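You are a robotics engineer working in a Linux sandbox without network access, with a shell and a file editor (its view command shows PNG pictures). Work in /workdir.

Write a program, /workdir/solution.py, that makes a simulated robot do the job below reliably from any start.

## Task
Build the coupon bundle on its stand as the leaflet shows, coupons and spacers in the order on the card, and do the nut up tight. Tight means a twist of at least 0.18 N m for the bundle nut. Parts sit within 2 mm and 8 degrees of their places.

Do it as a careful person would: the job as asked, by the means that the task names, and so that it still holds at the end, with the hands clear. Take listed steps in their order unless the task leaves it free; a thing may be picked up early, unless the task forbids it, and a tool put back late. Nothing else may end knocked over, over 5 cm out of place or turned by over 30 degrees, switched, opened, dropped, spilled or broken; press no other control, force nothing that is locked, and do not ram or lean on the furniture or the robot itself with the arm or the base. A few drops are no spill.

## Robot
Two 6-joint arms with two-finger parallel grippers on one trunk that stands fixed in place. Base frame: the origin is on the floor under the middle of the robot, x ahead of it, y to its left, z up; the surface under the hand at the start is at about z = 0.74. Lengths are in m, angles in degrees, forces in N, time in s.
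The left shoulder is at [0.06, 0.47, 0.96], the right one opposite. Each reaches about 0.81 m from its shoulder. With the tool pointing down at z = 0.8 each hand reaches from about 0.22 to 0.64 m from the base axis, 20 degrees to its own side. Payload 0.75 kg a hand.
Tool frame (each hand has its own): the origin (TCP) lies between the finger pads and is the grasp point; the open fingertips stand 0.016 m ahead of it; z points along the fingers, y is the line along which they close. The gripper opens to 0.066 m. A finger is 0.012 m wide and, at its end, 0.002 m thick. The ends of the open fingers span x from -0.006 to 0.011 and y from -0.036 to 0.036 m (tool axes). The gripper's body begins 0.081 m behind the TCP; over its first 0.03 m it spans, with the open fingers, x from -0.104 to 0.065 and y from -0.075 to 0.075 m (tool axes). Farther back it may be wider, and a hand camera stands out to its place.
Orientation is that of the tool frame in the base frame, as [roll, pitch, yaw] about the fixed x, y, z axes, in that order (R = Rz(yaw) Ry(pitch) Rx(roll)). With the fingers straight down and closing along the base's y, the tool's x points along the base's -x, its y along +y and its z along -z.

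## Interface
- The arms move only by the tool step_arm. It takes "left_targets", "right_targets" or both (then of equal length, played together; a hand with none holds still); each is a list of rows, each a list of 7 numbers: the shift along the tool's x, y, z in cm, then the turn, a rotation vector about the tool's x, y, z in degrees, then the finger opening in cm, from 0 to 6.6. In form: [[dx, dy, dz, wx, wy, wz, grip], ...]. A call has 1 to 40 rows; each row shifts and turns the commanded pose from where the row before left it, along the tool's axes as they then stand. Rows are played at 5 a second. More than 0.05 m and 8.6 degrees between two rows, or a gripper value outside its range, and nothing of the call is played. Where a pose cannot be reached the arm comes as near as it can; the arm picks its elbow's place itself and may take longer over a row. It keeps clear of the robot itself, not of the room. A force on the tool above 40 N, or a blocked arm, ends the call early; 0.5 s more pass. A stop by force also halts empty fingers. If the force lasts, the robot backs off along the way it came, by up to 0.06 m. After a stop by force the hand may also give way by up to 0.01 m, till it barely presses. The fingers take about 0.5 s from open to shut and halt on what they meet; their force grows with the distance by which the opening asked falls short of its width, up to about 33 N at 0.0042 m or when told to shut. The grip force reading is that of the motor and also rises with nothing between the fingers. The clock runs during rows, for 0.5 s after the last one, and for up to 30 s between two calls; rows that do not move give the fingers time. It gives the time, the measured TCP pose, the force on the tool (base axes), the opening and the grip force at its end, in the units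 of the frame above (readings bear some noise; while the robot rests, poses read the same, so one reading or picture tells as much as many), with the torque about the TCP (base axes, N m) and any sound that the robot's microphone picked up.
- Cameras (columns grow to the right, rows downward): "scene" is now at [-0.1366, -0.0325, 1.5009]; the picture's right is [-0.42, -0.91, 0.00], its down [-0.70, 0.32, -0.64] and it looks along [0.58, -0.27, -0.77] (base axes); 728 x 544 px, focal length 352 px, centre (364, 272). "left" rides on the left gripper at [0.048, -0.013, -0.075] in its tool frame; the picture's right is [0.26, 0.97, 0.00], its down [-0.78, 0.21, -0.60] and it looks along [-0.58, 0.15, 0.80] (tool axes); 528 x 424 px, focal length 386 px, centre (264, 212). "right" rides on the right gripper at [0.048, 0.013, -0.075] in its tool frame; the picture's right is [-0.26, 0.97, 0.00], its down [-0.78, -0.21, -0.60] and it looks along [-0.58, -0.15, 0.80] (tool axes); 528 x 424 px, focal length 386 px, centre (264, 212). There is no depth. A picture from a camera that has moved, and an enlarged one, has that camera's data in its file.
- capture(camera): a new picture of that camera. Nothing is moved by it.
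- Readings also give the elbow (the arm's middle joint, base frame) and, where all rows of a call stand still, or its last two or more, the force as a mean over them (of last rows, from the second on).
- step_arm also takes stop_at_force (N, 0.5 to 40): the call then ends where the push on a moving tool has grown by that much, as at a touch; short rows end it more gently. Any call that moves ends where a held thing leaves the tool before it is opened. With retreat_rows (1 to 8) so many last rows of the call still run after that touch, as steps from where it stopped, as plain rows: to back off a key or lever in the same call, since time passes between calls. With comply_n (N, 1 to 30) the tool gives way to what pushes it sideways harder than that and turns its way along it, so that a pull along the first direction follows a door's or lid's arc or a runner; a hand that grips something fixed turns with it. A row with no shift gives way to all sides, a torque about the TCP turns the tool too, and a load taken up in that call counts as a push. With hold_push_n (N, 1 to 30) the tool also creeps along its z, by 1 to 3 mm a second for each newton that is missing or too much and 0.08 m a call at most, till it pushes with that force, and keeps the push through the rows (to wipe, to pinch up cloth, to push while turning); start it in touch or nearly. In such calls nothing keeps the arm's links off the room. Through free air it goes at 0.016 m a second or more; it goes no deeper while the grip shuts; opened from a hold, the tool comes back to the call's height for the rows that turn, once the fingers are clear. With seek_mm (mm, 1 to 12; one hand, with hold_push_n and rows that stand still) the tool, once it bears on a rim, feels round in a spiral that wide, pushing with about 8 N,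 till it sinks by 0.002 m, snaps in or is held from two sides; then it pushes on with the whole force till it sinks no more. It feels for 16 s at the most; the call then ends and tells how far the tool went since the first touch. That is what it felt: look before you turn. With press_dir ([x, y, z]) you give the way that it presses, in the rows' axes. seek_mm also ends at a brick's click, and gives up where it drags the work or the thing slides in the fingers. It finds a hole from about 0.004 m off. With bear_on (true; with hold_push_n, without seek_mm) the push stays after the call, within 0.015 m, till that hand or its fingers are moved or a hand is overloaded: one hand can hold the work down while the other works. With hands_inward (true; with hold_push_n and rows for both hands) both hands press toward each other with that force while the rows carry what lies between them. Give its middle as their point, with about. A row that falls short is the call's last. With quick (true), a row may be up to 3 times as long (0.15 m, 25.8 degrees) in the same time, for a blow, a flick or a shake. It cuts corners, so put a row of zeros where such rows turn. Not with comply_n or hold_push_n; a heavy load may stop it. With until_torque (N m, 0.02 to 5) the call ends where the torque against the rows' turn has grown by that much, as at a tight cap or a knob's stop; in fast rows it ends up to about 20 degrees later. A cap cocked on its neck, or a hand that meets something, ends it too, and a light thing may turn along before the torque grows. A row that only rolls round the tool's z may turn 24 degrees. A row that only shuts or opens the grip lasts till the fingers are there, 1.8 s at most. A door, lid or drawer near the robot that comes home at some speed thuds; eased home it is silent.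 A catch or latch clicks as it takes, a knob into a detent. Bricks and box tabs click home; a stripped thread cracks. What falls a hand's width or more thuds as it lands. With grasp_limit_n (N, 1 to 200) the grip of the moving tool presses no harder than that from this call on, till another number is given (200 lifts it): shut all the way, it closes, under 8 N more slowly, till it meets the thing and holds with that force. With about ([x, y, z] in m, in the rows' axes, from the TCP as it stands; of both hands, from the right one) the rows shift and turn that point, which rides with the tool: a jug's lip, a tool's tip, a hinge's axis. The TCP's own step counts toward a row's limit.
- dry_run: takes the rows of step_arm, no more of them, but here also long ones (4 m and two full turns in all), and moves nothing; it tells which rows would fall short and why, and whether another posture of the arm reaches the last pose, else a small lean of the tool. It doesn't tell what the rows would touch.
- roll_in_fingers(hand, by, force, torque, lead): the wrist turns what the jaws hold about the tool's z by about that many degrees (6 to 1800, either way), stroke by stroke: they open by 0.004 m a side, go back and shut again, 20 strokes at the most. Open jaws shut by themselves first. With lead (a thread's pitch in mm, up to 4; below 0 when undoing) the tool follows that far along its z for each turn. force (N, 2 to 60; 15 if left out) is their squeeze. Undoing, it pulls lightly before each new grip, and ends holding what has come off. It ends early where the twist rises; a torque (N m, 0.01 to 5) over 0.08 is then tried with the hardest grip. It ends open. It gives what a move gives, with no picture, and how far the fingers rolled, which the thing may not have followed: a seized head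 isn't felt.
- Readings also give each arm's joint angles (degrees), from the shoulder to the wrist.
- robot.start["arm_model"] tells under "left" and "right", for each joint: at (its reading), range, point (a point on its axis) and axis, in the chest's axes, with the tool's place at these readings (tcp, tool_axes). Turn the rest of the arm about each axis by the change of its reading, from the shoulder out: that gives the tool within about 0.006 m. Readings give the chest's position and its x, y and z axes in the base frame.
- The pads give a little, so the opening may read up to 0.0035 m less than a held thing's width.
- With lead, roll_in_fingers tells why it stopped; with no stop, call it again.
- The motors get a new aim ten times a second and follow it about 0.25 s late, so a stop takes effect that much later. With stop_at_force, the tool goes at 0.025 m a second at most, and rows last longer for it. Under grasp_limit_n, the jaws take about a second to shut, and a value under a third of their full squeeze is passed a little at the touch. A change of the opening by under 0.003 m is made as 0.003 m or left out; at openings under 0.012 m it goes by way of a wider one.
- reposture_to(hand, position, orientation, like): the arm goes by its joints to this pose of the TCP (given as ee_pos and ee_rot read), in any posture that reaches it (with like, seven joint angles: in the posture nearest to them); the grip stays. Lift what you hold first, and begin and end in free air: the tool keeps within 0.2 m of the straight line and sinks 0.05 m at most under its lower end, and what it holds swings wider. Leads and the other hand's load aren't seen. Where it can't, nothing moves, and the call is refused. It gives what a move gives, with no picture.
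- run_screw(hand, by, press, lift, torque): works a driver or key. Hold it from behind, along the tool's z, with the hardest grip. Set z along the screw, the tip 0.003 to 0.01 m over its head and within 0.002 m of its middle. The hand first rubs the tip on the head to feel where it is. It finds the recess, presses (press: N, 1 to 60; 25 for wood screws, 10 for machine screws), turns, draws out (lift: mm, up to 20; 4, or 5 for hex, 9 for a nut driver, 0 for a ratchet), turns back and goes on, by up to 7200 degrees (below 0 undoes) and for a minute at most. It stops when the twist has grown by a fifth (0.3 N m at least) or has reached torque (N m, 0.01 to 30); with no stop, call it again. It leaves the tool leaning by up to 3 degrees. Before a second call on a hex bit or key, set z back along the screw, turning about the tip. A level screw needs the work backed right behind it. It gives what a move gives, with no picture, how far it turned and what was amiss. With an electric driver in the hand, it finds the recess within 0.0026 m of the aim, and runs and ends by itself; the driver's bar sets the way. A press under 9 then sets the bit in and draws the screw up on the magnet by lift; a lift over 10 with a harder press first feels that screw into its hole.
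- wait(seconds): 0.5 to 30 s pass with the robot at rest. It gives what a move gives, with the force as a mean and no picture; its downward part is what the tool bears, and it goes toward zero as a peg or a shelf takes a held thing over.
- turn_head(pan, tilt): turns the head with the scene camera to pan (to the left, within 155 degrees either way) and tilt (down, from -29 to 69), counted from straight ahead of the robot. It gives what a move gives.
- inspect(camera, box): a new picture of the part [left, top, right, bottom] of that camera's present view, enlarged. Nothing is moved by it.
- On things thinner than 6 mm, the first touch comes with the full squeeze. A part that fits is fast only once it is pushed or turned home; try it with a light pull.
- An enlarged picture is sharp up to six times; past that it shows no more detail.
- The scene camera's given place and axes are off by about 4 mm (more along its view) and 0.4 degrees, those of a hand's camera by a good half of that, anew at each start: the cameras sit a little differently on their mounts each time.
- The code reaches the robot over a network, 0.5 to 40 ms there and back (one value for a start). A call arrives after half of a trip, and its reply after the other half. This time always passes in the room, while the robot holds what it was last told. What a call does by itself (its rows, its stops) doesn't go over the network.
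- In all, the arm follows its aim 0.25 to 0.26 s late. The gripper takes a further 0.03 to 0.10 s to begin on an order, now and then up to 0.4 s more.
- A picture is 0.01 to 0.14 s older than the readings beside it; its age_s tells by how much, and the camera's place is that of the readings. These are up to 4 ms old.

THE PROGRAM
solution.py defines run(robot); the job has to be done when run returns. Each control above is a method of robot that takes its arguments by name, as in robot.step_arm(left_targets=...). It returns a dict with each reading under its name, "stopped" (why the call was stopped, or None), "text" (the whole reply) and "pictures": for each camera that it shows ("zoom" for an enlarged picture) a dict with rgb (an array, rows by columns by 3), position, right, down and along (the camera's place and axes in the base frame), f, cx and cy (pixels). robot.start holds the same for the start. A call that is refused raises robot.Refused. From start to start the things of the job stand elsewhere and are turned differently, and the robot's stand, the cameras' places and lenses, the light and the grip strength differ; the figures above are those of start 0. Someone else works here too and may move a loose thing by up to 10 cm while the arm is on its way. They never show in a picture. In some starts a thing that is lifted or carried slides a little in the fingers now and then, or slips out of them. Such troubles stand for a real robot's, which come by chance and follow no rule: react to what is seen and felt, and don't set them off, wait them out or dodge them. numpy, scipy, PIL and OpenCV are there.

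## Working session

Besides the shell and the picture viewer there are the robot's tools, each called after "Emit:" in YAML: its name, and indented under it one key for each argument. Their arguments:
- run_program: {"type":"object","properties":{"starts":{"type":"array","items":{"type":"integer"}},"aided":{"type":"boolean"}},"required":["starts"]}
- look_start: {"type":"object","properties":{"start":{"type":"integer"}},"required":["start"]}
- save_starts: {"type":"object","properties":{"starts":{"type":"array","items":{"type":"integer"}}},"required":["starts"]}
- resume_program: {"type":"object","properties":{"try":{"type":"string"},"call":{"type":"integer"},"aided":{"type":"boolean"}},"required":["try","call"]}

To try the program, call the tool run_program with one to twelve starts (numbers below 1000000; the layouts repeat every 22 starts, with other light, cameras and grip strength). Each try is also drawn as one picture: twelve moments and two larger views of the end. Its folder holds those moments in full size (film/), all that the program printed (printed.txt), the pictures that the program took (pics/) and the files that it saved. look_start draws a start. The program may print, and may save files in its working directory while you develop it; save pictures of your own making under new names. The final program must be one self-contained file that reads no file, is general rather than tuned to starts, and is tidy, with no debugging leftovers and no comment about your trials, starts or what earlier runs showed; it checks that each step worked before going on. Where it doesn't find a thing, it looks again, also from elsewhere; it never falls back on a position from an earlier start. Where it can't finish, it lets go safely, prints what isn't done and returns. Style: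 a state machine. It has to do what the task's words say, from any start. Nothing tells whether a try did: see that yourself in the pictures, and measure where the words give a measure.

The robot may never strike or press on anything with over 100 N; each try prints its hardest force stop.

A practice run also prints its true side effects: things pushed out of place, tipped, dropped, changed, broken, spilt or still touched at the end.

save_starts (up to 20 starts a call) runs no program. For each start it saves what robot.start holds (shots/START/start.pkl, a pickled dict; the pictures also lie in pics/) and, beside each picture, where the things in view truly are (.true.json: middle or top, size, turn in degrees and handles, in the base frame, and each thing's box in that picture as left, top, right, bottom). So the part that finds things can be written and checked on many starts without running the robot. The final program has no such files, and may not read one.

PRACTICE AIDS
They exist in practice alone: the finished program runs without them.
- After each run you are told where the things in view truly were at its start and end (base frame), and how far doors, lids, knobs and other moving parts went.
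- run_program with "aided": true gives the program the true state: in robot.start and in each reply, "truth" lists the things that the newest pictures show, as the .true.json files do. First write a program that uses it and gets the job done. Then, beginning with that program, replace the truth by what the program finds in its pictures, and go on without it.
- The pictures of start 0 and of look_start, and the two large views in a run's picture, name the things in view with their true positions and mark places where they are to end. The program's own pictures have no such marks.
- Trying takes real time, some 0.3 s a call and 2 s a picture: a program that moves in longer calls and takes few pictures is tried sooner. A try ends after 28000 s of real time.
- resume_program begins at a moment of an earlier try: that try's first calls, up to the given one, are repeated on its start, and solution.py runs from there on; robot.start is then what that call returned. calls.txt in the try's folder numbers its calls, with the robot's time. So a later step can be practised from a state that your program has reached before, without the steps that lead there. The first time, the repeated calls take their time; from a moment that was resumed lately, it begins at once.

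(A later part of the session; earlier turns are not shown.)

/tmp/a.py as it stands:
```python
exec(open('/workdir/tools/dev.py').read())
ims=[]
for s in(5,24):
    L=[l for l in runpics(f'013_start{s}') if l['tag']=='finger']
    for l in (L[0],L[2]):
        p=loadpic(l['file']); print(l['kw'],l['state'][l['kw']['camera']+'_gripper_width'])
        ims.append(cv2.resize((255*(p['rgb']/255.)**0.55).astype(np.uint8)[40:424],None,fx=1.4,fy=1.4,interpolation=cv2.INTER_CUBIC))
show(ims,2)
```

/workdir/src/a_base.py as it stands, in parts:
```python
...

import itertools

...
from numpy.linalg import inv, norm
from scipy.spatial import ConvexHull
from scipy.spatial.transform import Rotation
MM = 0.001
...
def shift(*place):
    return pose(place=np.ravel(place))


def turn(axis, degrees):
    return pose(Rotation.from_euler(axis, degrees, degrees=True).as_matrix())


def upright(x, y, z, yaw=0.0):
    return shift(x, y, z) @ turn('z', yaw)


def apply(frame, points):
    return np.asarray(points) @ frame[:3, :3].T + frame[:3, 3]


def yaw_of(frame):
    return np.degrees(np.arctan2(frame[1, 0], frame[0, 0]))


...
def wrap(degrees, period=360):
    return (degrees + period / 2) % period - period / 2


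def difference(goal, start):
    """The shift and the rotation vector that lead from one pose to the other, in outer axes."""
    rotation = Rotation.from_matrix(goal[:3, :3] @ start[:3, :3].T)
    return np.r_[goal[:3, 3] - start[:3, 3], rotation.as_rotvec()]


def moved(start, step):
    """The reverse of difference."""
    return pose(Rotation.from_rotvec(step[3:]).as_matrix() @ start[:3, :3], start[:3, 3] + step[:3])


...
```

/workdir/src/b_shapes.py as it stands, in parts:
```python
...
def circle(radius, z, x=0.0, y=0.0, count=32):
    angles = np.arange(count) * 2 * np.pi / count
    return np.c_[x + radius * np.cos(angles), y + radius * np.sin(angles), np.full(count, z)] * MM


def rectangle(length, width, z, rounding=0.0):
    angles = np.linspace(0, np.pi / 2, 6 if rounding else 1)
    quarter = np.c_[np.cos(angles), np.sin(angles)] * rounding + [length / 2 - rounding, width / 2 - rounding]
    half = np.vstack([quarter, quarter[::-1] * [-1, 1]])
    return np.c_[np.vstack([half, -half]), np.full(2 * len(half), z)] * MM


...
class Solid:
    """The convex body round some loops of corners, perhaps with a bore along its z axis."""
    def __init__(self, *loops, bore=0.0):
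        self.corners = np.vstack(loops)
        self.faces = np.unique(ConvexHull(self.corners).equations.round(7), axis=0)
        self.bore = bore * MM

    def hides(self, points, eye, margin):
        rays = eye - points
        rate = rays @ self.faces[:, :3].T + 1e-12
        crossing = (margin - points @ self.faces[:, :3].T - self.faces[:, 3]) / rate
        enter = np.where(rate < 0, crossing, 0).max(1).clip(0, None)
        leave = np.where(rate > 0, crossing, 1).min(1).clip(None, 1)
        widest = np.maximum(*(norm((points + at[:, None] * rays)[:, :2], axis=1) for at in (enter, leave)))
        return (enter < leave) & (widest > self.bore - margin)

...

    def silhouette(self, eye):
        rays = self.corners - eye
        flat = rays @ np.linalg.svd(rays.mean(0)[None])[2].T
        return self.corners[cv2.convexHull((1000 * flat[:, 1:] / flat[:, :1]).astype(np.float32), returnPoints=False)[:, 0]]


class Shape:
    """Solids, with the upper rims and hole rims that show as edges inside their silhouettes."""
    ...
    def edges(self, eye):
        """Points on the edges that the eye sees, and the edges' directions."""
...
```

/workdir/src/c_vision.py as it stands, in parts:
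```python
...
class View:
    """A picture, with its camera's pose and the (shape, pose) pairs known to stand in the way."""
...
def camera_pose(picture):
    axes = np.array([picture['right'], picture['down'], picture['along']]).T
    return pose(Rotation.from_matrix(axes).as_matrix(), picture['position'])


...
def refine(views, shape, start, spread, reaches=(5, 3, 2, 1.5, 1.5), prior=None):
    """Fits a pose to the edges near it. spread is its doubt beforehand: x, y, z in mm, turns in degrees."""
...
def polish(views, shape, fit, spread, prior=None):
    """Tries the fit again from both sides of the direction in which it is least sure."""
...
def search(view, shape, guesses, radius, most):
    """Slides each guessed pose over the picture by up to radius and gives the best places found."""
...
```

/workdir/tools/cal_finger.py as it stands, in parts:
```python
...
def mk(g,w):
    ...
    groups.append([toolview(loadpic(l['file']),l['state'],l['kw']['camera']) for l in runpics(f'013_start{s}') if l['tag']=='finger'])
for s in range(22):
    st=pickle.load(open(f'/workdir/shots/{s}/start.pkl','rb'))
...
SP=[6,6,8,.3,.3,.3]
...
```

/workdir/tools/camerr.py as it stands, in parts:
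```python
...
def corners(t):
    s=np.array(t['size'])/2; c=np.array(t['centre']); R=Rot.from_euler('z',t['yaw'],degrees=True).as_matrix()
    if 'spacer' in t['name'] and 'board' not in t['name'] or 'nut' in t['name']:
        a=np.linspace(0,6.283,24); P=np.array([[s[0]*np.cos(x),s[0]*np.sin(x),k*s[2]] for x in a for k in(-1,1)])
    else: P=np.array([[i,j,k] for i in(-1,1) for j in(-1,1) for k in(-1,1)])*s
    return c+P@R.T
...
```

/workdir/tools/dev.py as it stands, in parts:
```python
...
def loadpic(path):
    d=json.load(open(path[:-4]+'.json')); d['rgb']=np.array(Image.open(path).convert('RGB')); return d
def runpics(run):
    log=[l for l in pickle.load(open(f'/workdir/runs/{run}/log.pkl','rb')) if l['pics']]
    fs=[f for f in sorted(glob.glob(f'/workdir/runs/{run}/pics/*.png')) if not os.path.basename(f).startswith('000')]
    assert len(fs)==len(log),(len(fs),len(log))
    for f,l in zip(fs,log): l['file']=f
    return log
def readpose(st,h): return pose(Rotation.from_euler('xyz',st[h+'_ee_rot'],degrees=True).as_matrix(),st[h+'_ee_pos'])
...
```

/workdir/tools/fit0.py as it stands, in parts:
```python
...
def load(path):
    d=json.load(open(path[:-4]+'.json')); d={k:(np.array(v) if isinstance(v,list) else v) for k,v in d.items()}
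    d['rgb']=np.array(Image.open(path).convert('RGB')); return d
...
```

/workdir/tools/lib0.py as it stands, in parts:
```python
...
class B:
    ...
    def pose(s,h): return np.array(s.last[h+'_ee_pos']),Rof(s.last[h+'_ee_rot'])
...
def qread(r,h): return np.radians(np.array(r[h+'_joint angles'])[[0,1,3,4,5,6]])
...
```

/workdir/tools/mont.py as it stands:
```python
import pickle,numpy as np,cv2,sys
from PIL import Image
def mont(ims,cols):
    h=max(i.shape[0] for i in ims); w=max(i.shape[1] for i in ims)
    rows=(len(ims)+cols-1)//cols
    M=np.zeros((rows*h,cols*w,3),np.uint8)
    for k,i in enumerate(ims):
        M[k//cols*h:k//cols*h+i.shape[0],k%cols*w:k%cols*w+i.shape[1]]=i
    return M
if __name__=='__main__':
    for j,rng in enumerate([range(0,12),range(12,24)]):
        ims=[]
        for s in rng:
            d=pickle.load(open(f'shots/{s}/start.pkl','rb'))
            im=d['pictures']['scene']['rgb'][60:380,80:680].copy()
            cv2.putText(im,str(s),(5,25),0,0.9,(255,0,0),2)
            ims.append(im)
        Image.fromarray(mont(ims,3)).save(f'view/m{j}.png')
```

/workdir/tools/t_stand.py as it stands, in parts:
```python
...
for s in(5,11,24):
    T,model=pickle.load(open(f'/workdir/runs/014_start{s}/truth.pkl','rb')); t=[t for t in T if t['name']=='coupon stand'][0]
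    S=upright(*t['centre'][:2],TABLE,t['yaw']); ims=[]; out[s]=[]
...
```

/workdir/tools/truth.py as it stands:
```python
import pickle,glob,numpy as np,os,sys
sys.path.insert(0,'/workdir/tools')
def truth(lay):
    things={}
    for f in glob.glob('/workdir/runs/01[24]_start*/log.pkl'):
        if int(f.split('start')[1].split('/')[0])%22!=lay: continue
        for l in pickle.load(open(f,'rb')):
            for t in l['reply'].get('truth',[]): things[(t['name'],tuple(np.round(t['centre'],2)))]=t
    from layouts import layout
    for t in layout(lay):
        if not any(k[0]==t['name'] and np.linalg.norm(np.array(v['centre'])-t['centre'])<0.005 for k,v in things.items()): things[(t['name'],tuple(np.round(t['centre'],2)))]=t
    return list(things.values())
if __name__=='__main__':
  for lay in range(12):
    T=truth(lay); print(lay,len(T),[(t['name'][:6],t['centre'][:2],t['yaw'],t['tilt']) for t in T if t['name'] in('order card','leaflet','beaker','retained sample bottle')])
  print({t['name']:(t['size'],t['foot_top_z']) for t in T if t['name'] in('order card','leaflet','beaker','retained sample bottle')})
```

View /workdir/view/a.png

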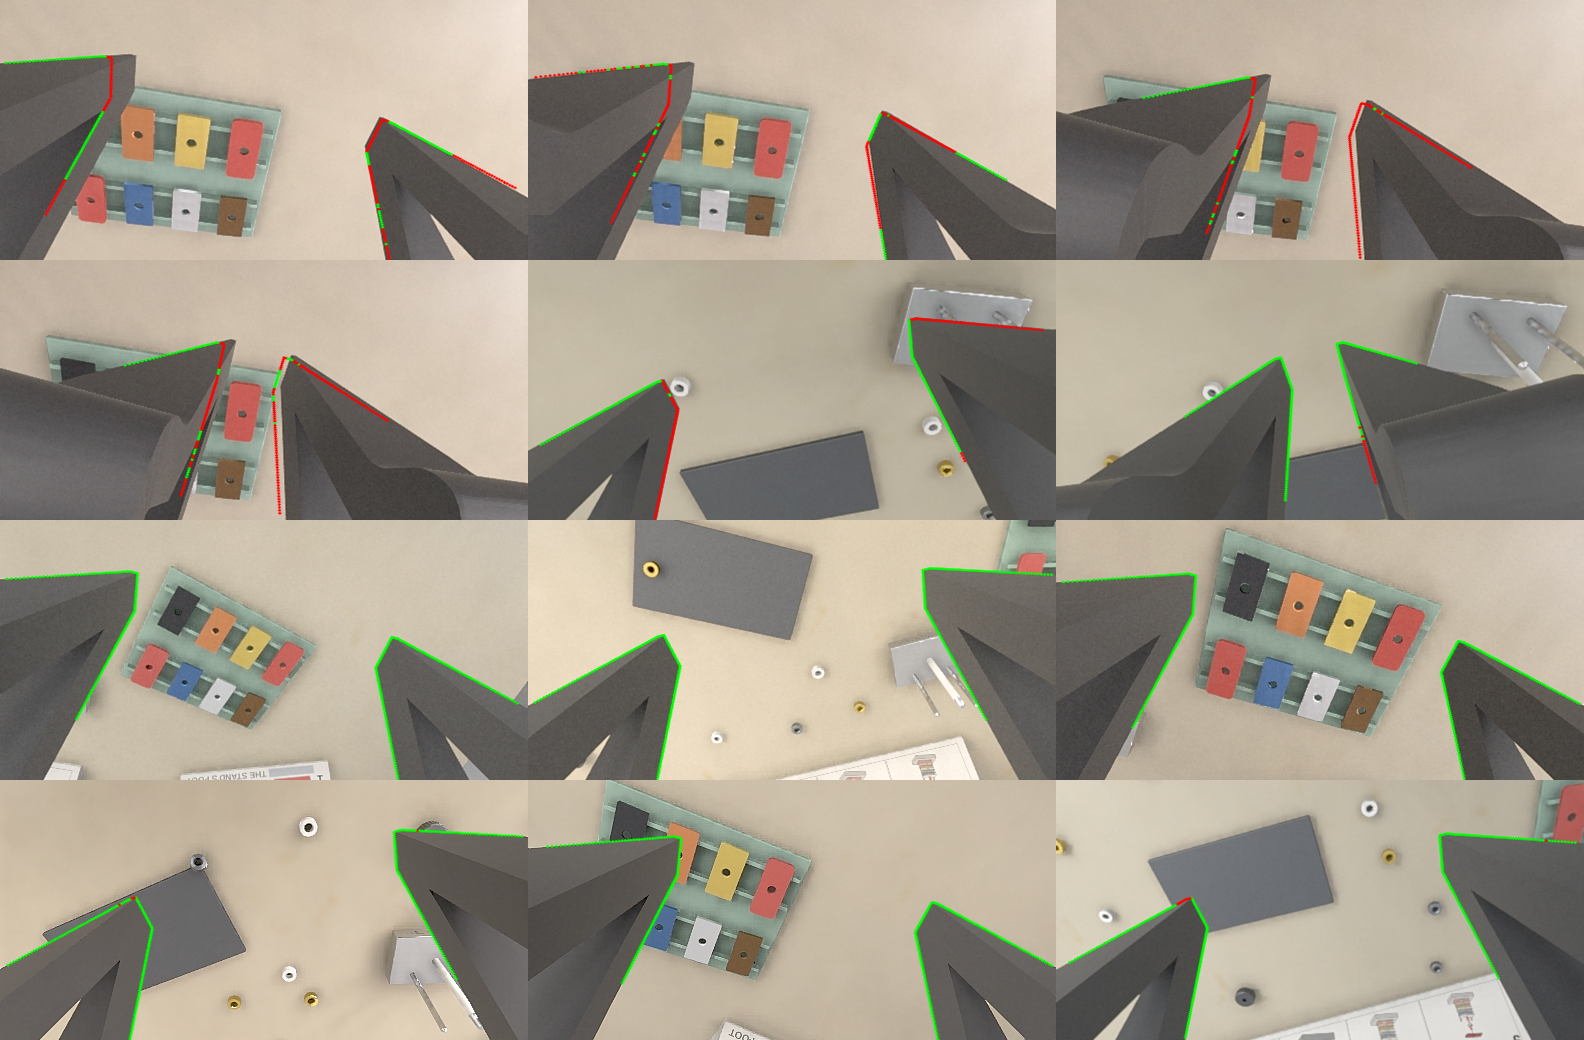

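```bash
cd /workdir; sed -n '1,/^print(np.round/p' tools/cal_finger.py | sed 's/^g=dict.*/g=dict(xa=6.9,xb=-3.0,yi=-0.08,yo=1.6,dx=13.05,dy=15.47,cx=-14.15,cy=3.02)/; s/^for s in range(22)/for s in range(0)/' > /tmp/a.py; cat >> /tmp/a.py <<'E'
ims=[]
for G,f in zip(groups,F):
    print(difference(f.pose,np.eye(4))*np.repeat([1000,57.3],3))
    for v in G:
        best=max(((refine([v],mk(g,v.w+d*MM),f.pose,[.3,.3,.3,.01,.01,.01],(3,2,1.5)),d) for d in np.arange(-4,4.1,.25)),key=lambda e:e[0].score)
        ray=-v.eye/norm(v.eye); sh=mk(g,v.w)
        c=max([refine([v],sh,x,SP,(8,5,3,2,1.5)) for x in search(v,sh,[shift(ray*d*MM) for d in range(-9,12,3)],0.008,5)],key=lambda f:f.score)
        print('  w',v.w,'dgap',best[1],round(best[0].score,2),difference(best[0].pose,f.pose)[:3]*1000,'| free',round(c.score,2),difference(c.pose,np.eye(4))*np.repeat([1000,57.3],3), v.eye*1000)
E
python3 /tmp/a.py
```

```text
[0.94 0.95 0.97 0.98]
[-0.548 -1.642  3.415  0.169 -0.075  0.364]
  w 0.0659 dgap 0.0 0.94 [-0.  0.  0.] | free 0.94 [-0.548 -1.642  3.415  0.169 -0.075  0.364] [ 47.692 -12.639 -74.696]
  w 0.0511 dgap 0.0 0.93 [-0.077  0.465  0.246] | free 0.95 [-0.642 -1.146  3.763  0.124 -0.046  0.417] [ 47.63  -12.239 -74.76 ]
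  w 0.0261 dgap 0.0 0.95 [0.183 0.252 0.085] | free 0.95 [-0.378 -1.381  3.559  0.13  -0.092  0.392] [ 47.978 -12.325 -74.95 ]
  w 0.0148 dgap 0.25 0.88 [ 0.055  0.048 -0.052] | free 0.86 [ 0.315 -1.844  1.466 -0.049 -0.045  0.169] [ 47.779 -12.594 -75.076]
[-0.25   0.809 -4.393 -0.158 -0.035 -0.32 ]
  w 0.0659 dgap -0.5 0.95 [ 0.325  0.083 -0.68 ] | free 0.95 [-0.25   0.809 -4.393 -0.158 -0.035 -0.32 ] [ 47.445  12.488 -74.693]
  w 0.0511 dgap -0.25 0.97 [-0.104 -0.048 -0.032] | free 0.97 [-0.576  0.709 -3.937 -0.176  0.011 -0.302] [ 47.213  12.428 -74.62 ]
  w 0.0261 dgap -0.25 0.96 [-0.024 -0.021 -0.084] | free 0.96 [-0.734  0.67  -3.506 -0.093 -0.102 -0.313] [ 47.312  12.459 -74.397]
  w 0.0148 dgap 0.25 0.95 [-0.177 -0.255  0.119] | free 0.94 [ 0.171  0.745 -5.546 -0.015 -0.032 -0.115] [ 47.439  12.266 -74.836]
[-0.237 -1.094  2.367 -0.205 -0.127 -0.016]
  w 0.0661 dgap 0.25 0.97 [-0.161 -0.05   0.363] | free 0.97 [-0.237 -1.094  2.367 -0.205 -0.127 -0.016] [ 47.446  12.964 -74.453]
  w 0.051 dgap 0.0 0.96 [ 0.02  -0.646 -0.305] | free 0.97 [-0.213 -1.747  2.025 -0.135 -0.144 -0.041] [ 47.469  12.222 -74.596]
  w 0.026 dgap 0.0 0.91 [-0.231 -0.267 -0.292] | free 0.91 [-0.428 -1.358  1.959 -0.139 -0.106 -0.074] [ 47.139  12.521 -74.68 ]
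  w 0.0151 dgap 0.0 0.88 [-0.183 -0.357 -0.18 ] | free 0.88 [-0.364 -1.41   2.021 -0.038 -0.138  0.033] [ 47.354  12.529 -74.678]
[ 1.542  0.967 -0.034  0.191  0.101  0.228]
  w 0.066 dgap 0.0 0.98 [-0.  0. -0.] | free 0.98 [ 1.542  0.967 -0.034  0.191  0.101  0.228] [ 47.622 -13.255 -74.922]
  w 0.0511 dgap 0.0 0.95 [-0.258  0.272  0.035] | free 0.98 [1.288 1.267 0.043 0.144 0.074 0.308] [ 47.47  -12.951 -74.975]
  w 0.026 dgap 0.25 0.96 [0.011 0.173 0.313] | free 0.96 [ 1.914  1.026 -0.537  0.134  0.031  0.256] [ 47.947 -13.073 -75.119]
  w 0.015 dgap 0.25 0.83 [ 0.112 -0.096  0.148] | free 0.83 [ 2.097  0.726 -0.906 -0.023  0.01   0.109] [ 47.944 -13.244 -74.844]
```

```bash
cd /workdir; python3 - <<'E'
import re
s=open('src/b_shapes.py').read()
s=s.replace('''        self.corners = np.vstack(loops)
        self.faces = np.unique(ConvexHull(self.corners).equations.round(7), axis=0)
''','''        self.corners = np.vstack(loops)
        self.hull = ConvexHull(self.corners)
        self.faces = np.unique(self.hull.equations.round(7), axis=0)
''')
s=s.replace('''    def silhouette(self, eye):''','''    def skeleton(self):
        """Points spread along the body's edges."""
        ends = self.corners[self.hull.simplices]
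        sides = zip(ends.reshape(-1, 3), np.roll(ends, 1, axis=1).reshape(-1, 3))
        points = np.vstack([np.linspace(a, b, int(norm(b - a) / (4 * MM)) + 2) for a, b in sides])
        return points[np.unique(np.round(points / (2.5 * MM)), axis=0, return_index=True)[1]]

    def silhouette(self, eye):''')
s=s.replace('''    def hides(self, points, eye, margin):
        return np.any(''','''    @functools.cached_property
    def skeleton(self):
        return np.vstack([solid.skeleton() for solid in self.solids])

    def hides(self, points, eye, margin):
        return np.any(''')
s+='''

def box(x, y, z):
    return Solid(np.array(list(itertools.product(x, y, z))) * MM)


def plate(length, width, height, rounding):
    top = rectangle(length, width, height, rounding)
    return Shape([Solid(rectangle(length, width, 0, rounding), top, bore=3.7)], 1.0, [top], [circle(4.4, height)])


def ring(radius, height, chamfer, bore, mouth):
    rim = circle(radius, height - chamfer)
    body = Solid(circle(radius - chamfer, 0), circle(radius, chamfer), rim, circle(radius - chamfer, height), bore=bore)
    return Shape([body], radius / 16, [rim], [circle(mouth, height)])


def fingers(opening, corners):
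    return [Solid((np.array(corners) * MM + [0, opening / 2, 0]) * [1, side, 1]) for side in (1, -1)]


TIP = [(8.4, -0.08, 16), (8.4, 1.6, 16), (-1.5, -0.08, 16), (-1.5, 1.6, 16)]


def fingertips(opening):
    """The ends of the fingers, as exactly as the hand camera shows them."""
    return Shape(fingers(opening, TIP + [(14.55, 15.47, -15), (-12.65, 3.02, -15), (13.5, 4, -15), (-7, 9.5, -15)]), 0.5)


@functools.lru_cache
def gripper(millimetres):
    """The room that the gripper and its camera take up at an opening."""
    middle = [(21, 3, -40), (21, 27, -40), (-22, 3, -40), (-22, 20, -40)]
    root = [(35, -5, -81), (35, 40, -81), (-25, -5, -81), (-25, 40, -81)]
    body = [box((-104, 65), (-75, 75), (-125, -81)), box((30, 72), (-36, 36), (-100, -70)), box((-60, 60), (-45, 45), (-230, -125))]
    return Shape(fingers(millimetres * MM, TIP + middle) + fingers(millimetres * MM, middle + root) + body, 2.0)


def bare_stand():
    """The origin lies under the middle of the foot, and y points to the two guide rods."""
    rim = rectangle(84, 56, 15.4)
    foot = Solid(rectangle(84, 56, 0), rim, rectangle(82.8, 54.8, 16))
    sleeve = Solid(circle(3.5, 16), circle(3.5, 99.2))
    thread = Solid(circle(3, 98), circle(3, 113.3), circle(2, 115))
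    rods = [Solid(circle(2.5, 16, x, 15.7), circle(2.5, 99.2, x, 15.7), circle(0.7, 101.1, x, 15.7)) for x in (-20, 20)]
    return Shape([foot, sleeve, thread] + rods, 2.0, [rim], [circle(2, 115)])


STAND = bare_stand()
COUPON = plate(50.8, 25.4, 3, 1.5)
END_PLATE = plate(58, 25, 4, 5)
SPACER = ring(7.5, 8, 0.6, 3.7, 4.4)
NUT = ring(13, 14, 1.0, 3.0, 3.0)
'''
open('src/b_shapes.py','w').write(s)
s=open('src/a_base.py').read()
s=s.replace('import itertools','import functools\nimport itertools').replace('from scipy.spatial import','from scipy.optimize import least_squares, linear_sum_assignment\nfrom scipy.spatial import')
open('src/a_base.py','w').write(s)
E
cat > /tmp/a.py <<'E'
exec(open('/workdir/tools/dev.py').read())
for s in (0,1,2):
    st=pickle.load(open(f'/workdir/shots/{s}/start.pkl','rb'))
    print(st['chest position'],st['chest axes'])
for k,v in st['arm_model']['left'].items(): print(k,v)
for h in('left','right'):
    M=[inv(readpose(st,h))@camera_pose(st['pictures'][h]) for st in [pickle.load(open(f'/workdir/shots/{s}/start.pkl','rb')) for s in range(22)]]
    print(np.mean(M,0).round(4).tolist(),np.std(M,0).max(1))
print(st.keys())
E
python3 /tmp/a.py; python3 tools/truth.py; head -c 900 runs/014_start5/calls.txt
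```

```text
[0.0001, 0.0, 0.9602] [[1.0, 0.0, 0.0], [0.0, 1.0, 0.0], [0.0, 0.0, 1.0]]
[0.0001, -0.0, 0.9599] [[1.0, 0.0, 0.0], [0.0, 1.0, 0.0], [0.0, 0.0, 1.0]]
[-0.0002, 0.0001, 0.96] [[1.0, 0.0, 0.0], [0.0, 1.0, 0.0], [0.0, 0.0, 1.0]]
at [55.32, 33.32, 0.0, 50.48, 0.1, 97.62, 55.07]
range [[-175.0, 175.0], [-104.0, 70.0], [0.0, 0.0], [2.0, 178.0], [-175.0, 175.0], [-105.0, 126.0], [-175.0, 175.0]]
point [[0.06, 0.47, -0.0481], [0.06, 0.47, 0.0], [0.06, 0.47, 0.0], [0.1821, 0.2936, 0.218], [0.2952, 0.13, 0.2396], [0.3518, 0.0483, 0.2504], [0.3501, 0.0503, 0.1457]]
axis [[0.0, 0.0, -1.0], [0.8224, 0.5689, 0.0], [0.0, 0.0, 0.0], [0.8224, 0.5689, 0.0], [-0.5656, 0.8176, -0.108], [0.8225, 0.5688, -0.0017], [0.0154, -0.0194, 0.9997]]
slides [False, False, False, False, False, False, False]
tcp [0.3488, 0.0522, 0.0507]
tool_axes [[-0.9999, 0.0036, 0.0147], [0.0039, 0.9998, 0.0193], [-0.0146, 0.0194, -0.9997]]
[[0.256, -0.7759, -0.5766, 0.0477], [0.9667, 0.2056, 0.1525, -0.0126], [0.0002, -0.5964, 0.8027, -0.0749], [0.0, 0.0, 0.0, 1.0]] [0.001 0.001 0.001 0.   ]
[[-0.256, -0.7757, -0.5768, 0.0476], [0.9667, -0.2052, -0.153, 0.0126], [0.0003, -0.5968, 0.8024, -0.0746], [0.0, 0.0, 0.0, 1.0]] [0.001 0.001 0.001 0.   ]
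dict_keys(['stopped', 'text', 'time', 'left_ee_pos', 'left_ee_rot', 'left_contact_force', 'left_moment', 'left_gripper_width', 'left_grasp_force', 'left_joint angles', 'left_elbow', 'right_ee_pos', 'right_ee_rot', 'right_contact_force', 'right_moment', 'right_gripper_width', 'right_grasp_force', 'right_joint angles', 'right_elbow', 'chest position', 'chest axes', 'head pan, tilt', 'pictures', 'arm_model'])
0 18 []
1 17 []
2 20 [('leafle', [0.827, -0.328], -84.0, 0)]
3 19 []
4 17 []
5 21 [('leafle', [0.798, -0.051], -87.0, 0), ('order ', [0.797, 0.311], -92.0, 0)]
6 18 []
7 17 []
8 18 []
9 16 []
10 19 []
11 20 [('retain', [0.82, -0.4], -80.0, 0)]
{'retained sample bottle': ([0.084, 0.084, 0.178], [0.74, 0.918])}
1 2.9 s step_arm
2 4.1 s turn_head
3 4.1 s capture
4 5.6 s reposture_to
5 8.7 s step_arm
6 8.7 s capture
7 8.8 s inspect
8 10.3 s step_arm
9 10.3 s capture
10 10.3 s inspect
11 11.8 s step_arm
12 11.8 s capture
13 11.8 s inspect
14 13.8 s step_arm
15 13.8 s capture
16 13.8 s inspect
17 16.5 s step_arm
18 16.5 s capture
19 16.6 s inspect
20 19.3 s step_arm
21 19.3 s capture
22 19.3 s inspect
23 22.2 s step_arm
24 22.3 s capture
25 22.3 s inspect
26 23.8 s step_arm
27 23.8 s capture
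28 23.8 s inspect
29 27.2 s step_arm
30 27.2 s capture
31 27.2 s inspect
32 30.1 s step_arm
33 30.1 s capture
34 30.1 s inspect
35 32.9 s step_arm
36 32.9 s capture
37 32.9 s inspect
38 35.6 s step_arm
39 35.6 s capture
40 35.7 s inspect
41 38.4 s step_arm
42 38.4 s capture
43 38.4 s inspect
44 41.5 s step_arm
45 41.6 s capture
46 41.6 s inspect
47 44.7 s step_arm
48 44.7 s capture
49 44.8 s inspect
50 47.5 s s
```

```bash
cd /workdir; cat > src/e_chain.py <<'E'


# ---------------------------------------------------------------- arms

MOVING_JOINTS = [0, 1, 3, 4, 5, 6]
DOWN = turn('y', 180)


class Chain:
    """An arm's six moving joints, as the robot describes them at the start."""

    def __init__(self, model, chest):
        column = lambda name: np.array(model[name], float)[MOVING_JOINTS]
        self.at, self.limits, self.points = np.radians(column('at')), np.radians(column('range')), column('point') + chest
        self.axes = column('axis') / norm(column('axis'), axis=1)[:, None]
        self.skews = np.array([np.cross(np.eye(3), axis) for axis in self.axes])
        self.tool = pose(Rotation.from_matrix(np.transpose(model['tool_axes'])).as_matrix(), np.add(model['tcp'], chest))
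        self.shoulder = self.points[1]
        self.wrist = apply(inv(self.tool), self.points[4])

    def forward(self, joints):
        """The tool's pose and its derivative by the joints."""
        angles = (joints - self.at)[:, None, None]
        rotations = np.eye(3) + np.sin(angles) * self.skews + (1 - np.cos(angles)) * self.skews @ self.skews
        frame, axes, points = np.eye(4), [], []
        for rotation, axis, point in zip(rotations, self.axes, self.points):
            axes.append(frame[:3, :3] @ axis)
            points.append(apply(frame, point))
            frame = frame @ pose(rotation, point - rotation @ point)
        frame = frame @ self.tool
        return frame, np.hstack([np.cross(axes, frame[:3, 3] - np.array(points)), axes]).T

    def solve(self, goal, joints):
        for _ in range(25):
            frame, slopes = self.forward(joints)
            error = difference(goal, frame)
            if np.abs(error).max() < 1e-6:
                break
            step = np.linalg.solve(slopes.T @ slopes + 1e-6 * np.eye(6), slopes.T @ error)
            joints = joints + step * min(1, 0.4 / np.abs(step).max())
        return joints

    def posture(self, goal):
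        """The joints for a pose, elbow up and well within their ranges, or None."""
        outward = apply(goal, self.wrist) - self.shoulder
        if not 0.2 < norm(outward) < 0.592:
            return None
        sense, bearing = self.axes[0, 2], np.degrees(np.arctan2(outward[1], outward[0]))
        waist, roll = np.radians([sense * bearing, sense * wrap(bearing - yaw_of(goal @ DOWN))])
        joints = self.solve(goal, np.array([waist, 0.4, 1.2, 0, 1.4, roll]))
        joints[5] = wrap(joints[5], 2 * np.pi)
        within = (joints > self.limits[:, 0] + 0.15).all() and (joints < self.limits[:, 1] - 0.15).all()
        found = np.abs(difference(goal, self.forward(joints)[0])).max() < 1e-4
        return joints if found and within and joints[2] > 0.25 and joints[4] > 0.3 else None
E
cat > tools/cal_scale.py <<'E'
exec(open('/workdir/tools/dev.py').read())
from lib0 import qread
def mount_of(pics,h):
    vs=[View(p,inv(readpose(st,h))@camera_pose(p)) for p,st in pics]; M=vs[0].camera; w=pics[0][1][h+'_gripper_width']
    vs=[View(p,M) for p,st in pics]; sh=fingertips(w); SP=[6,6,8,.3,.3,.3]; v=vs[0]
    c=[refine(vs,sh,x,SP,(8,5,3,2,1.5)) for x in search(v,sh,[shift(-v.eye/norm(v.eye)*d*MM) for d in range(-9,12,3)],0.008,5)]
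    f=max(c,key=lambda f:f.score); print('mount',f.score,difference(f.pose,np.eye(4))*np.repeat([1000,57.3],3)); return inv(f.pose)@M
out={}
if __name__=='__main__':
 for s in(5,11,24):
    T,model=pickle.load(open(f'/workdir/runs/014_start{s}/truth.pkl','rb')); t=[t for t in T if t['name']=='coupon stand'][0]
    S=upright(*t['centre'][:2],TABLE,t['yaw']); L=runpics(f'014_start{s}'); h=[l for l in L if l['tag']=='wide'][0]['kw']['camera']
    W=[(loadpic(l['file']),l['state']) for l in L if l['tag']=='wide']
    for k in(0,6): M=mount_of(W[k::3][:3],h)
    K=Chain(model[h],np.array([0,0,.96])); O=[]
    for l in L:
        if l['tag']!='stand': continue
        tool=readpose(l['state'],h); v=View(loadpic(l['file']),tool@M,[(gripper(66),tool)]); v.blockers=[(Shape(gripper(66).solids[:2],1),tool)]
        G=[S@shift(0,0,dz)@turn('z',a)@turn('x',b)@turn('y',c) for dz in(-.006,.006) for a in(-4,0,4) for b in(-3,0,3) for c in(-3,0,3)]
        F=[refine([v],STAND,g,[10,10,10,3,3,5],(14,10,7,5,3,2,1.5,1.5)) for g in search(v,STAND,G,0.03,5)]
        f=polish([v],STAND,max(F,key=lambda f:f.score),[10,10,10,3,3,5])
        O.append(dict(q=K.solve(tool,qread(l['state'],h)),rel=inv(v.camera)@f.pose,score=f.score,file=l['file'],tool=tool,cov=f.covariance))
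    print(s,np.round([o['score'] for o in O],2)); out[s]=(O,M,S,model[h],h)
 pickle.dump(out,open('/workdir/view/standviews2.pkl','wb'))
E
time python3 tools/cal_scale.py
cat > /tmp/b.py <<'E'
exec(open('/workdir/tools/dev.py').read())
for s,(O,M,S0,model,h) in pickle.load(open('/workdir/view/standviews2.pkl','rb')).items():
  K=Chain(model,np.array([0,0,.96])); G=[o for o in O if o['score']>0.58]
  for fs,fm in((1e-6,1e-6),(1,1e-6),(1,.003)):
    def res(x):
        S=moved(S0,np.array([x[6],x[7],0,0,0,x[8]])); r=[]
        for o in G:
            rel=o['rel']@shift(0,0,.06); rel=pose(rel[:3,:3],rel[:3,3]*(1+x[9]))
            d=difference(K.forward(o['q']+x[:6])[0]@shift(x[10:13])@M@rel,S@shift(0,0,.06*(1+x[9]))); r.append(d*np.repeat([1000,57.3*3],3))
        return np.r_[np.ravel(r),x[6:8]/0.002,x[8]/0.01,x[9]/fs,x[10:13]/fm]
    f=least_squares(res,np.zeros(13),x_scale=0.01); x=f.x; r=f.fun[:6*len(G)].reshape(-1,6)
    print(s,h,len(G),'offs',np.degrees(x[:6]),'xy',x[6:8]*1000,'scale %.4f'%x[9],'mount',x[10:13]*1000,'rms',np.sqrt((r**2).mean(0))/[1,1,1,3,3,3])
E
python3 /tmp/b.py
```

```text
mount 0.6974089981583897 [-1.579 -1.601  3.426  0.246  0.012  0.346]
mount 0.6930980204224336 [-2.305 -1.812  3.077  0.26   0.023  0.355]
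5 [0.5  0.69 0.71 0.7  0.62 0.7  0.77 0.76 0.71 0.71 0.52 0.69 0.52 0.72 0.77 0.67 0.71 0.69 0.72 0.73]
mount 0.7478743830657042 [-1.449  0.44  -4.317 -0.193 -0.017 -0.366]
mount 0.7286937540490159 [-0.827  1.269 -4.149 -0.285  0.016 -0.3  ]
11 [0.72 0.73 0.76 0.77 0.75 0.54 0.34 0.41 0.72 0.56 0.65 0.48 0.72 0.79 0.78 0.81 0.38 0.73 0.73 0.72]
mount 0.6654352359661192 [-1.77  -1.862  2.065 -0.238 -0.143 -0.071]
mount 0.7120764345189954 [-0.796 -1.312  2.445 -0.265  0.084 -0.071]
24 [0.72 0.67 0.71 0.67 0.81 0.77 0.74 0.78 0.72 0.77 0.72 0.69 0.77 0.71 0.73 0.68 0.74 0.55 0.71 0.53]
5 left 17 offs [ 0.563 -0.021  0.082 -0.748 -0.988  1.885] xy [ 1.358 -1.159] scale -0.0000 mount [ 0. -0. -0.] rms [0.478 0.636 0.427 0.237 0.319 0.112]
5 left 17 offs [ 0.559  0.036  0.244 -0.74  -1.123  1.916] xy [ 0.673 -0.347] scale -0.0056 mount [-0. -0. -0.] rms [0.307 0.394 0.411 0.249 0.277 0.124]
5 left 17 offs [ 0.592  0.026  0.291 -0.729 -1.162  2.221] xy [ 0.326 -0.565] scale -0.0046 mount [-0.003 -0.656 -0.404] rms [0.38  0.297 0.412 0.234 0.264 0.121]
11 right 14 offs [ 0.093  0.052  0.104  2.246 -3.091  2.66 ] xy [6.379 4.917] scale -0.0000 mount [ 0.  0. -0.] rms [0.758 0.596 0.443 0.317 0.351 0.099]
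11 right 14 offs [ 0.115  0.     0.567  2.216 -3.417  2.769] xy [4.345 3.273] scale -0.0091 mount [-0.  0. -0.] rms [0.439 0.603 0.428 0.318 0.316 0.126]
11 right 14 offs [ 0.143 -0.028  0.831  2.213 -3.648  2.982] xy [3.709 3.137] scale -0.0147 mount [-1.084  0.523  0.323] rms [0.316 0.552 0.41  0.307 0.301 0.158]
24 right 18 offs [-0.531  0.217 -0.262  0.868  0.914  0.117] xy [-0.238  0.016] scale -0.0000 mount [ 0.  0. -0.] rms [0.612 0.764 0.554 0.449 0.381 0.112]
24 right 18 offs [-0.519  0.202 -0.025  0.858  0.739  0.152] xy [-1.202 -0.666] scale -0.0047 mount [0. 0. 0.] rms [0.509 0.654 0.499 0.465 0.348 0.131]
24 right 18 offs [-0.446  0.246 -0.156  0.892  0.815  0.689] xy [-1.283  0.263] scale -0.0010 mount [ 0.457  1.158 -0.535] rms [0.497 0.651 0.537 0.403 0.334 0.127]
real	0m41.661s
user	0m40.817s
sys	0m0.527s
```

```bash
cd /workdir; cat > /tmp/a.py <<'E'
exec(open('/workdir/tools/dev.py').read())
from lib0 import qread
for run in ['013_start5','013_start11','013_start24','013_start29','014_start5','014_start11','014_start24']:
    T,model=pickle.load(open(f'/workdir/runs/{run}/truth.pkl','rb')); L=pickle.load(open(f'/workdir/runs/{run}/log.pkl','rb'))
    h=[l for l in L if l['name']=='reposture_to'][0]['kw']['hand']; K=Chain(model[h],np.array([0,0,.96])); D=[];prev=None;on=False
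    for l in L:
        if l['name']=='reposture_to': on=True
        if not on or l['name']!='step_arm' or l['tag'].startswith('ramp'): continue
        q=K.solve(readpose(l['state'],h),qread(l['state'],h)); qc=K.solve(pose(l['cmd'][h][1],l['cmd'][h][0]),q)
        F,J=K.forward(q); Fw=apply(F,K.wrist*0.6); lever=(J[:3].T+np.cross(J[3:].T,Fw-F[:3,3]))[:,2]
        if prev is not None: D.append((np.degrees(qc-q),np.degrees(qc-prev),lever))
        prev=qc
    E,dq,lev=map(np.array,zip(*D)); print(run,h,len(E))
    for j in range(6):
        k=abs(dq[:,j])>2; s=np.sign(dq[k,j]); e=E[k,j]; v=lev[k,j]; o=[]
        for A in([1+0*s,s],[v,s],[v,s,s*abs(v)],[1+0*s,v,s,s*abs(v)]):
            A=np.array(A).T; c=np.linalg.lstsq(A,e,rcond=1e-3)[0]; o.append('%s rms %.2f'%(c.round(2),np.std(e-A@c)))
        if j in(1,2) or run.endswith('start5'): print('  j',j,k.sum(),'lev %.2f..%.2f'%(v.min(),v.max()),' | '.join(o))
E
python3 /tmp/a.py
```

```text
013_start5 left 39
  j 0 22 lev -0.00..-0.00 [0.08 0.26] rms 0.19 | [0.   0.24] rms 0.19 | [0.   0.24 0.  ] rms 0.19 | [0.08 0.   0.26 0.  ] rms 0.19
  j 1 34 lev -0.53..-0.16 [-0.86  0.56] rms 0.31 | [2.08 0.61] rms 0.22 | [2.16 0.01 1.44] rms 0.20 | [0.32 2.89 0.19 1.08] rms 0.20
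  j 2 31 lev -0.32..-0.22 [-0.49  0.49] rms 0.32 | [1.79 0.48] rms 0.32 | [ 1.76 -0.    1.75] rms 0.32 | [ 0.29  2.81 -0.2   2.45] rms 0.32
  j 3 11 lev -0.02..0.03 [-0.05  0.22] rms 0.22 | [16.66  0.  ] rms 0.11 | [8.46 0.   8.34] rms 0.11 | [-0.02  8.36  0.01  8.22] rms 0.11
  j 4 32 lev -0.02..0.02 [-0.2   0.09] rms 0.27 | [-6.57  0.11] rms 0.27 | [-12.07   0.06  13.26] rms 0.27 | [-0.21  3.23  0.06  5.3 ] rms 0.26
  j 5 23 lev -0.00..0.00 [0.05 0.35] rms 0.23 | [0.   0.35] rms 0.23 | [0.   0.35 0.  ] rms 0.23 | [0.05 0.   0.35 0.  ] rms 0.23
013_start11 right 33
  j 1 28 lev -0.58..-0.09 [-0.77  0.56] rms 0.46 | [2.05 0.61] rms 0.32 | [ 2.13 -0.25  2.21] rms 0.20 | [ 0.16  2.5  -0.18  2.04] rms 0.20
  j 2 25 lev -0.34..-0.25 [-0.67  0.39] rms 0.43 | [2.44 0.39] rms 0.42 | [ 2.46 -0.85  4.54] rms 0.41 | [ 0.69  4.98 -1.09  5.39] rms 0.41
013_start24 right 51
  j 1 43 lev -0.60..-0.11 [-0.93  0.49] rms 0.65 | [2.24 0.57] rms 0.49 | [ 2.35 -0.31  1.99] rms 0.43 | [ 0.65  3.69 -0.07  1.55] rms 0.40
  j 2 42 lev -0.34..-0.19 [-0.3   0.37] rms 0.85 | [1.06 0.36] rms 0.85 | [ 1.1   1.2  -2.95] rms 0.85 | [-0.71 -1.37  1.46 -3.8 ] rms 0.85
013_start29 left 45
  j 1 35 lev -0.60..-0.15 [-0.95  0.54] rms 0.35 | [2.18 0.61] rms 0.21 | [ 2.26 -0.13  1.66] rms 0.15 | [0.31 2.92 0.01 1.39] rms 0.14
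  j 2 36 lev -0.33..-0.24 [-0.6   0.38] rms 0.26 | [2.11 0.37] rms 0.25 | [ 2.13  0.86 -1.73] rms 0.25 | [ 0.01  2.17  0.86 -1.72] rms 0.25
014_start5 left 20
  j 0 18 lev 0.00..0.00 [0.06 0.25] rms 0.18 | [0.   0.23] rms 0.18 | [0.   0.23 0.  ] rms 0.18 | [0.06 0.   0.25 0.  ] rms 0.18
  j 1 18 lev -0.51..-0.21 [-0.89  0.54] rms 0.29 | [2.2  0.63] rms 0.23 | [ 2.37 -0.2   2.03] rms 0.19 | [-0.07  2.21 -0.24  2.13] rms 0.19
  j 2 17 lev -0.30..-0.25 [-0.55  0.6 ] rms 0.26 | [2.02 0.6 ] rms 0.26 | [ 2.09  3.02 -8.92] rms 0.23 | [ 0.13  2.58  3.03 -8.96] rms 0.23
  j 3 12 lev -0.02..0.03 [-0.04  0.22] rms 0.14 | [5.58 0.15] rms 0.13 | [2.97 0.14 2.88] rms 0.13 | [-0.03  2.74  0.15  2.65] rms 0.13
  j 4 19 lev -0.04..0.02 [0.01 0.14] rms 0.18 | [-1.03  0.15] rms 0.18 | [-6.52  0.1   8.66] rms 0.18 | [ 0.04 -8.25  0.08 11.32] rms 0.17
  j 5 19 lev -0.00..0.00 [0.05 0.35] rms 0.28 | [0.   0.35] rms 0.28 | [0.   0.35 0.  ] rms 0.28 | [0.05 0.   0.35 0.  ] rms 0.28
014_start11 right 20
  j 1 18 lev -0.51..-0.14 [-0.67  0.36] rms 0.26 | [2.   0.45] rms 0.16 | [2.12 0.07 1.11] rms 0.15 | [0.45 3.35 0.28 0.67] rms 0.12
  j 2 17 lev -0.31..-0.24 [-0.55  0.4 ] rms 0.21 | [2.09 0.4 ] rms 0.21 | [ 2.09  0.41 -0.06] rms 0.21 | [-0.08  1.77  0.43 -0.13] rms 0.21
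014_start24 right 20
  j 1 18 lev -0.51..-0.16 [-0.71  0.35] rms 0.34 | [2.03 0.44] rms 0.24 | [ 2.35 -0.7   3.16] rms 0.12 | [ 0.5   3.63 -0.44  2.59] rms 0.09
  j 2 17 lev -0.31..-0.25 [-0.6   0.38] rms 0.25 | [2.27 0.38] rms 0.25 | [ 2.26 -0.67  3.96] rms 0.24 | [ 0.29  3.36 -0.71  4.11] rms 0.24
```

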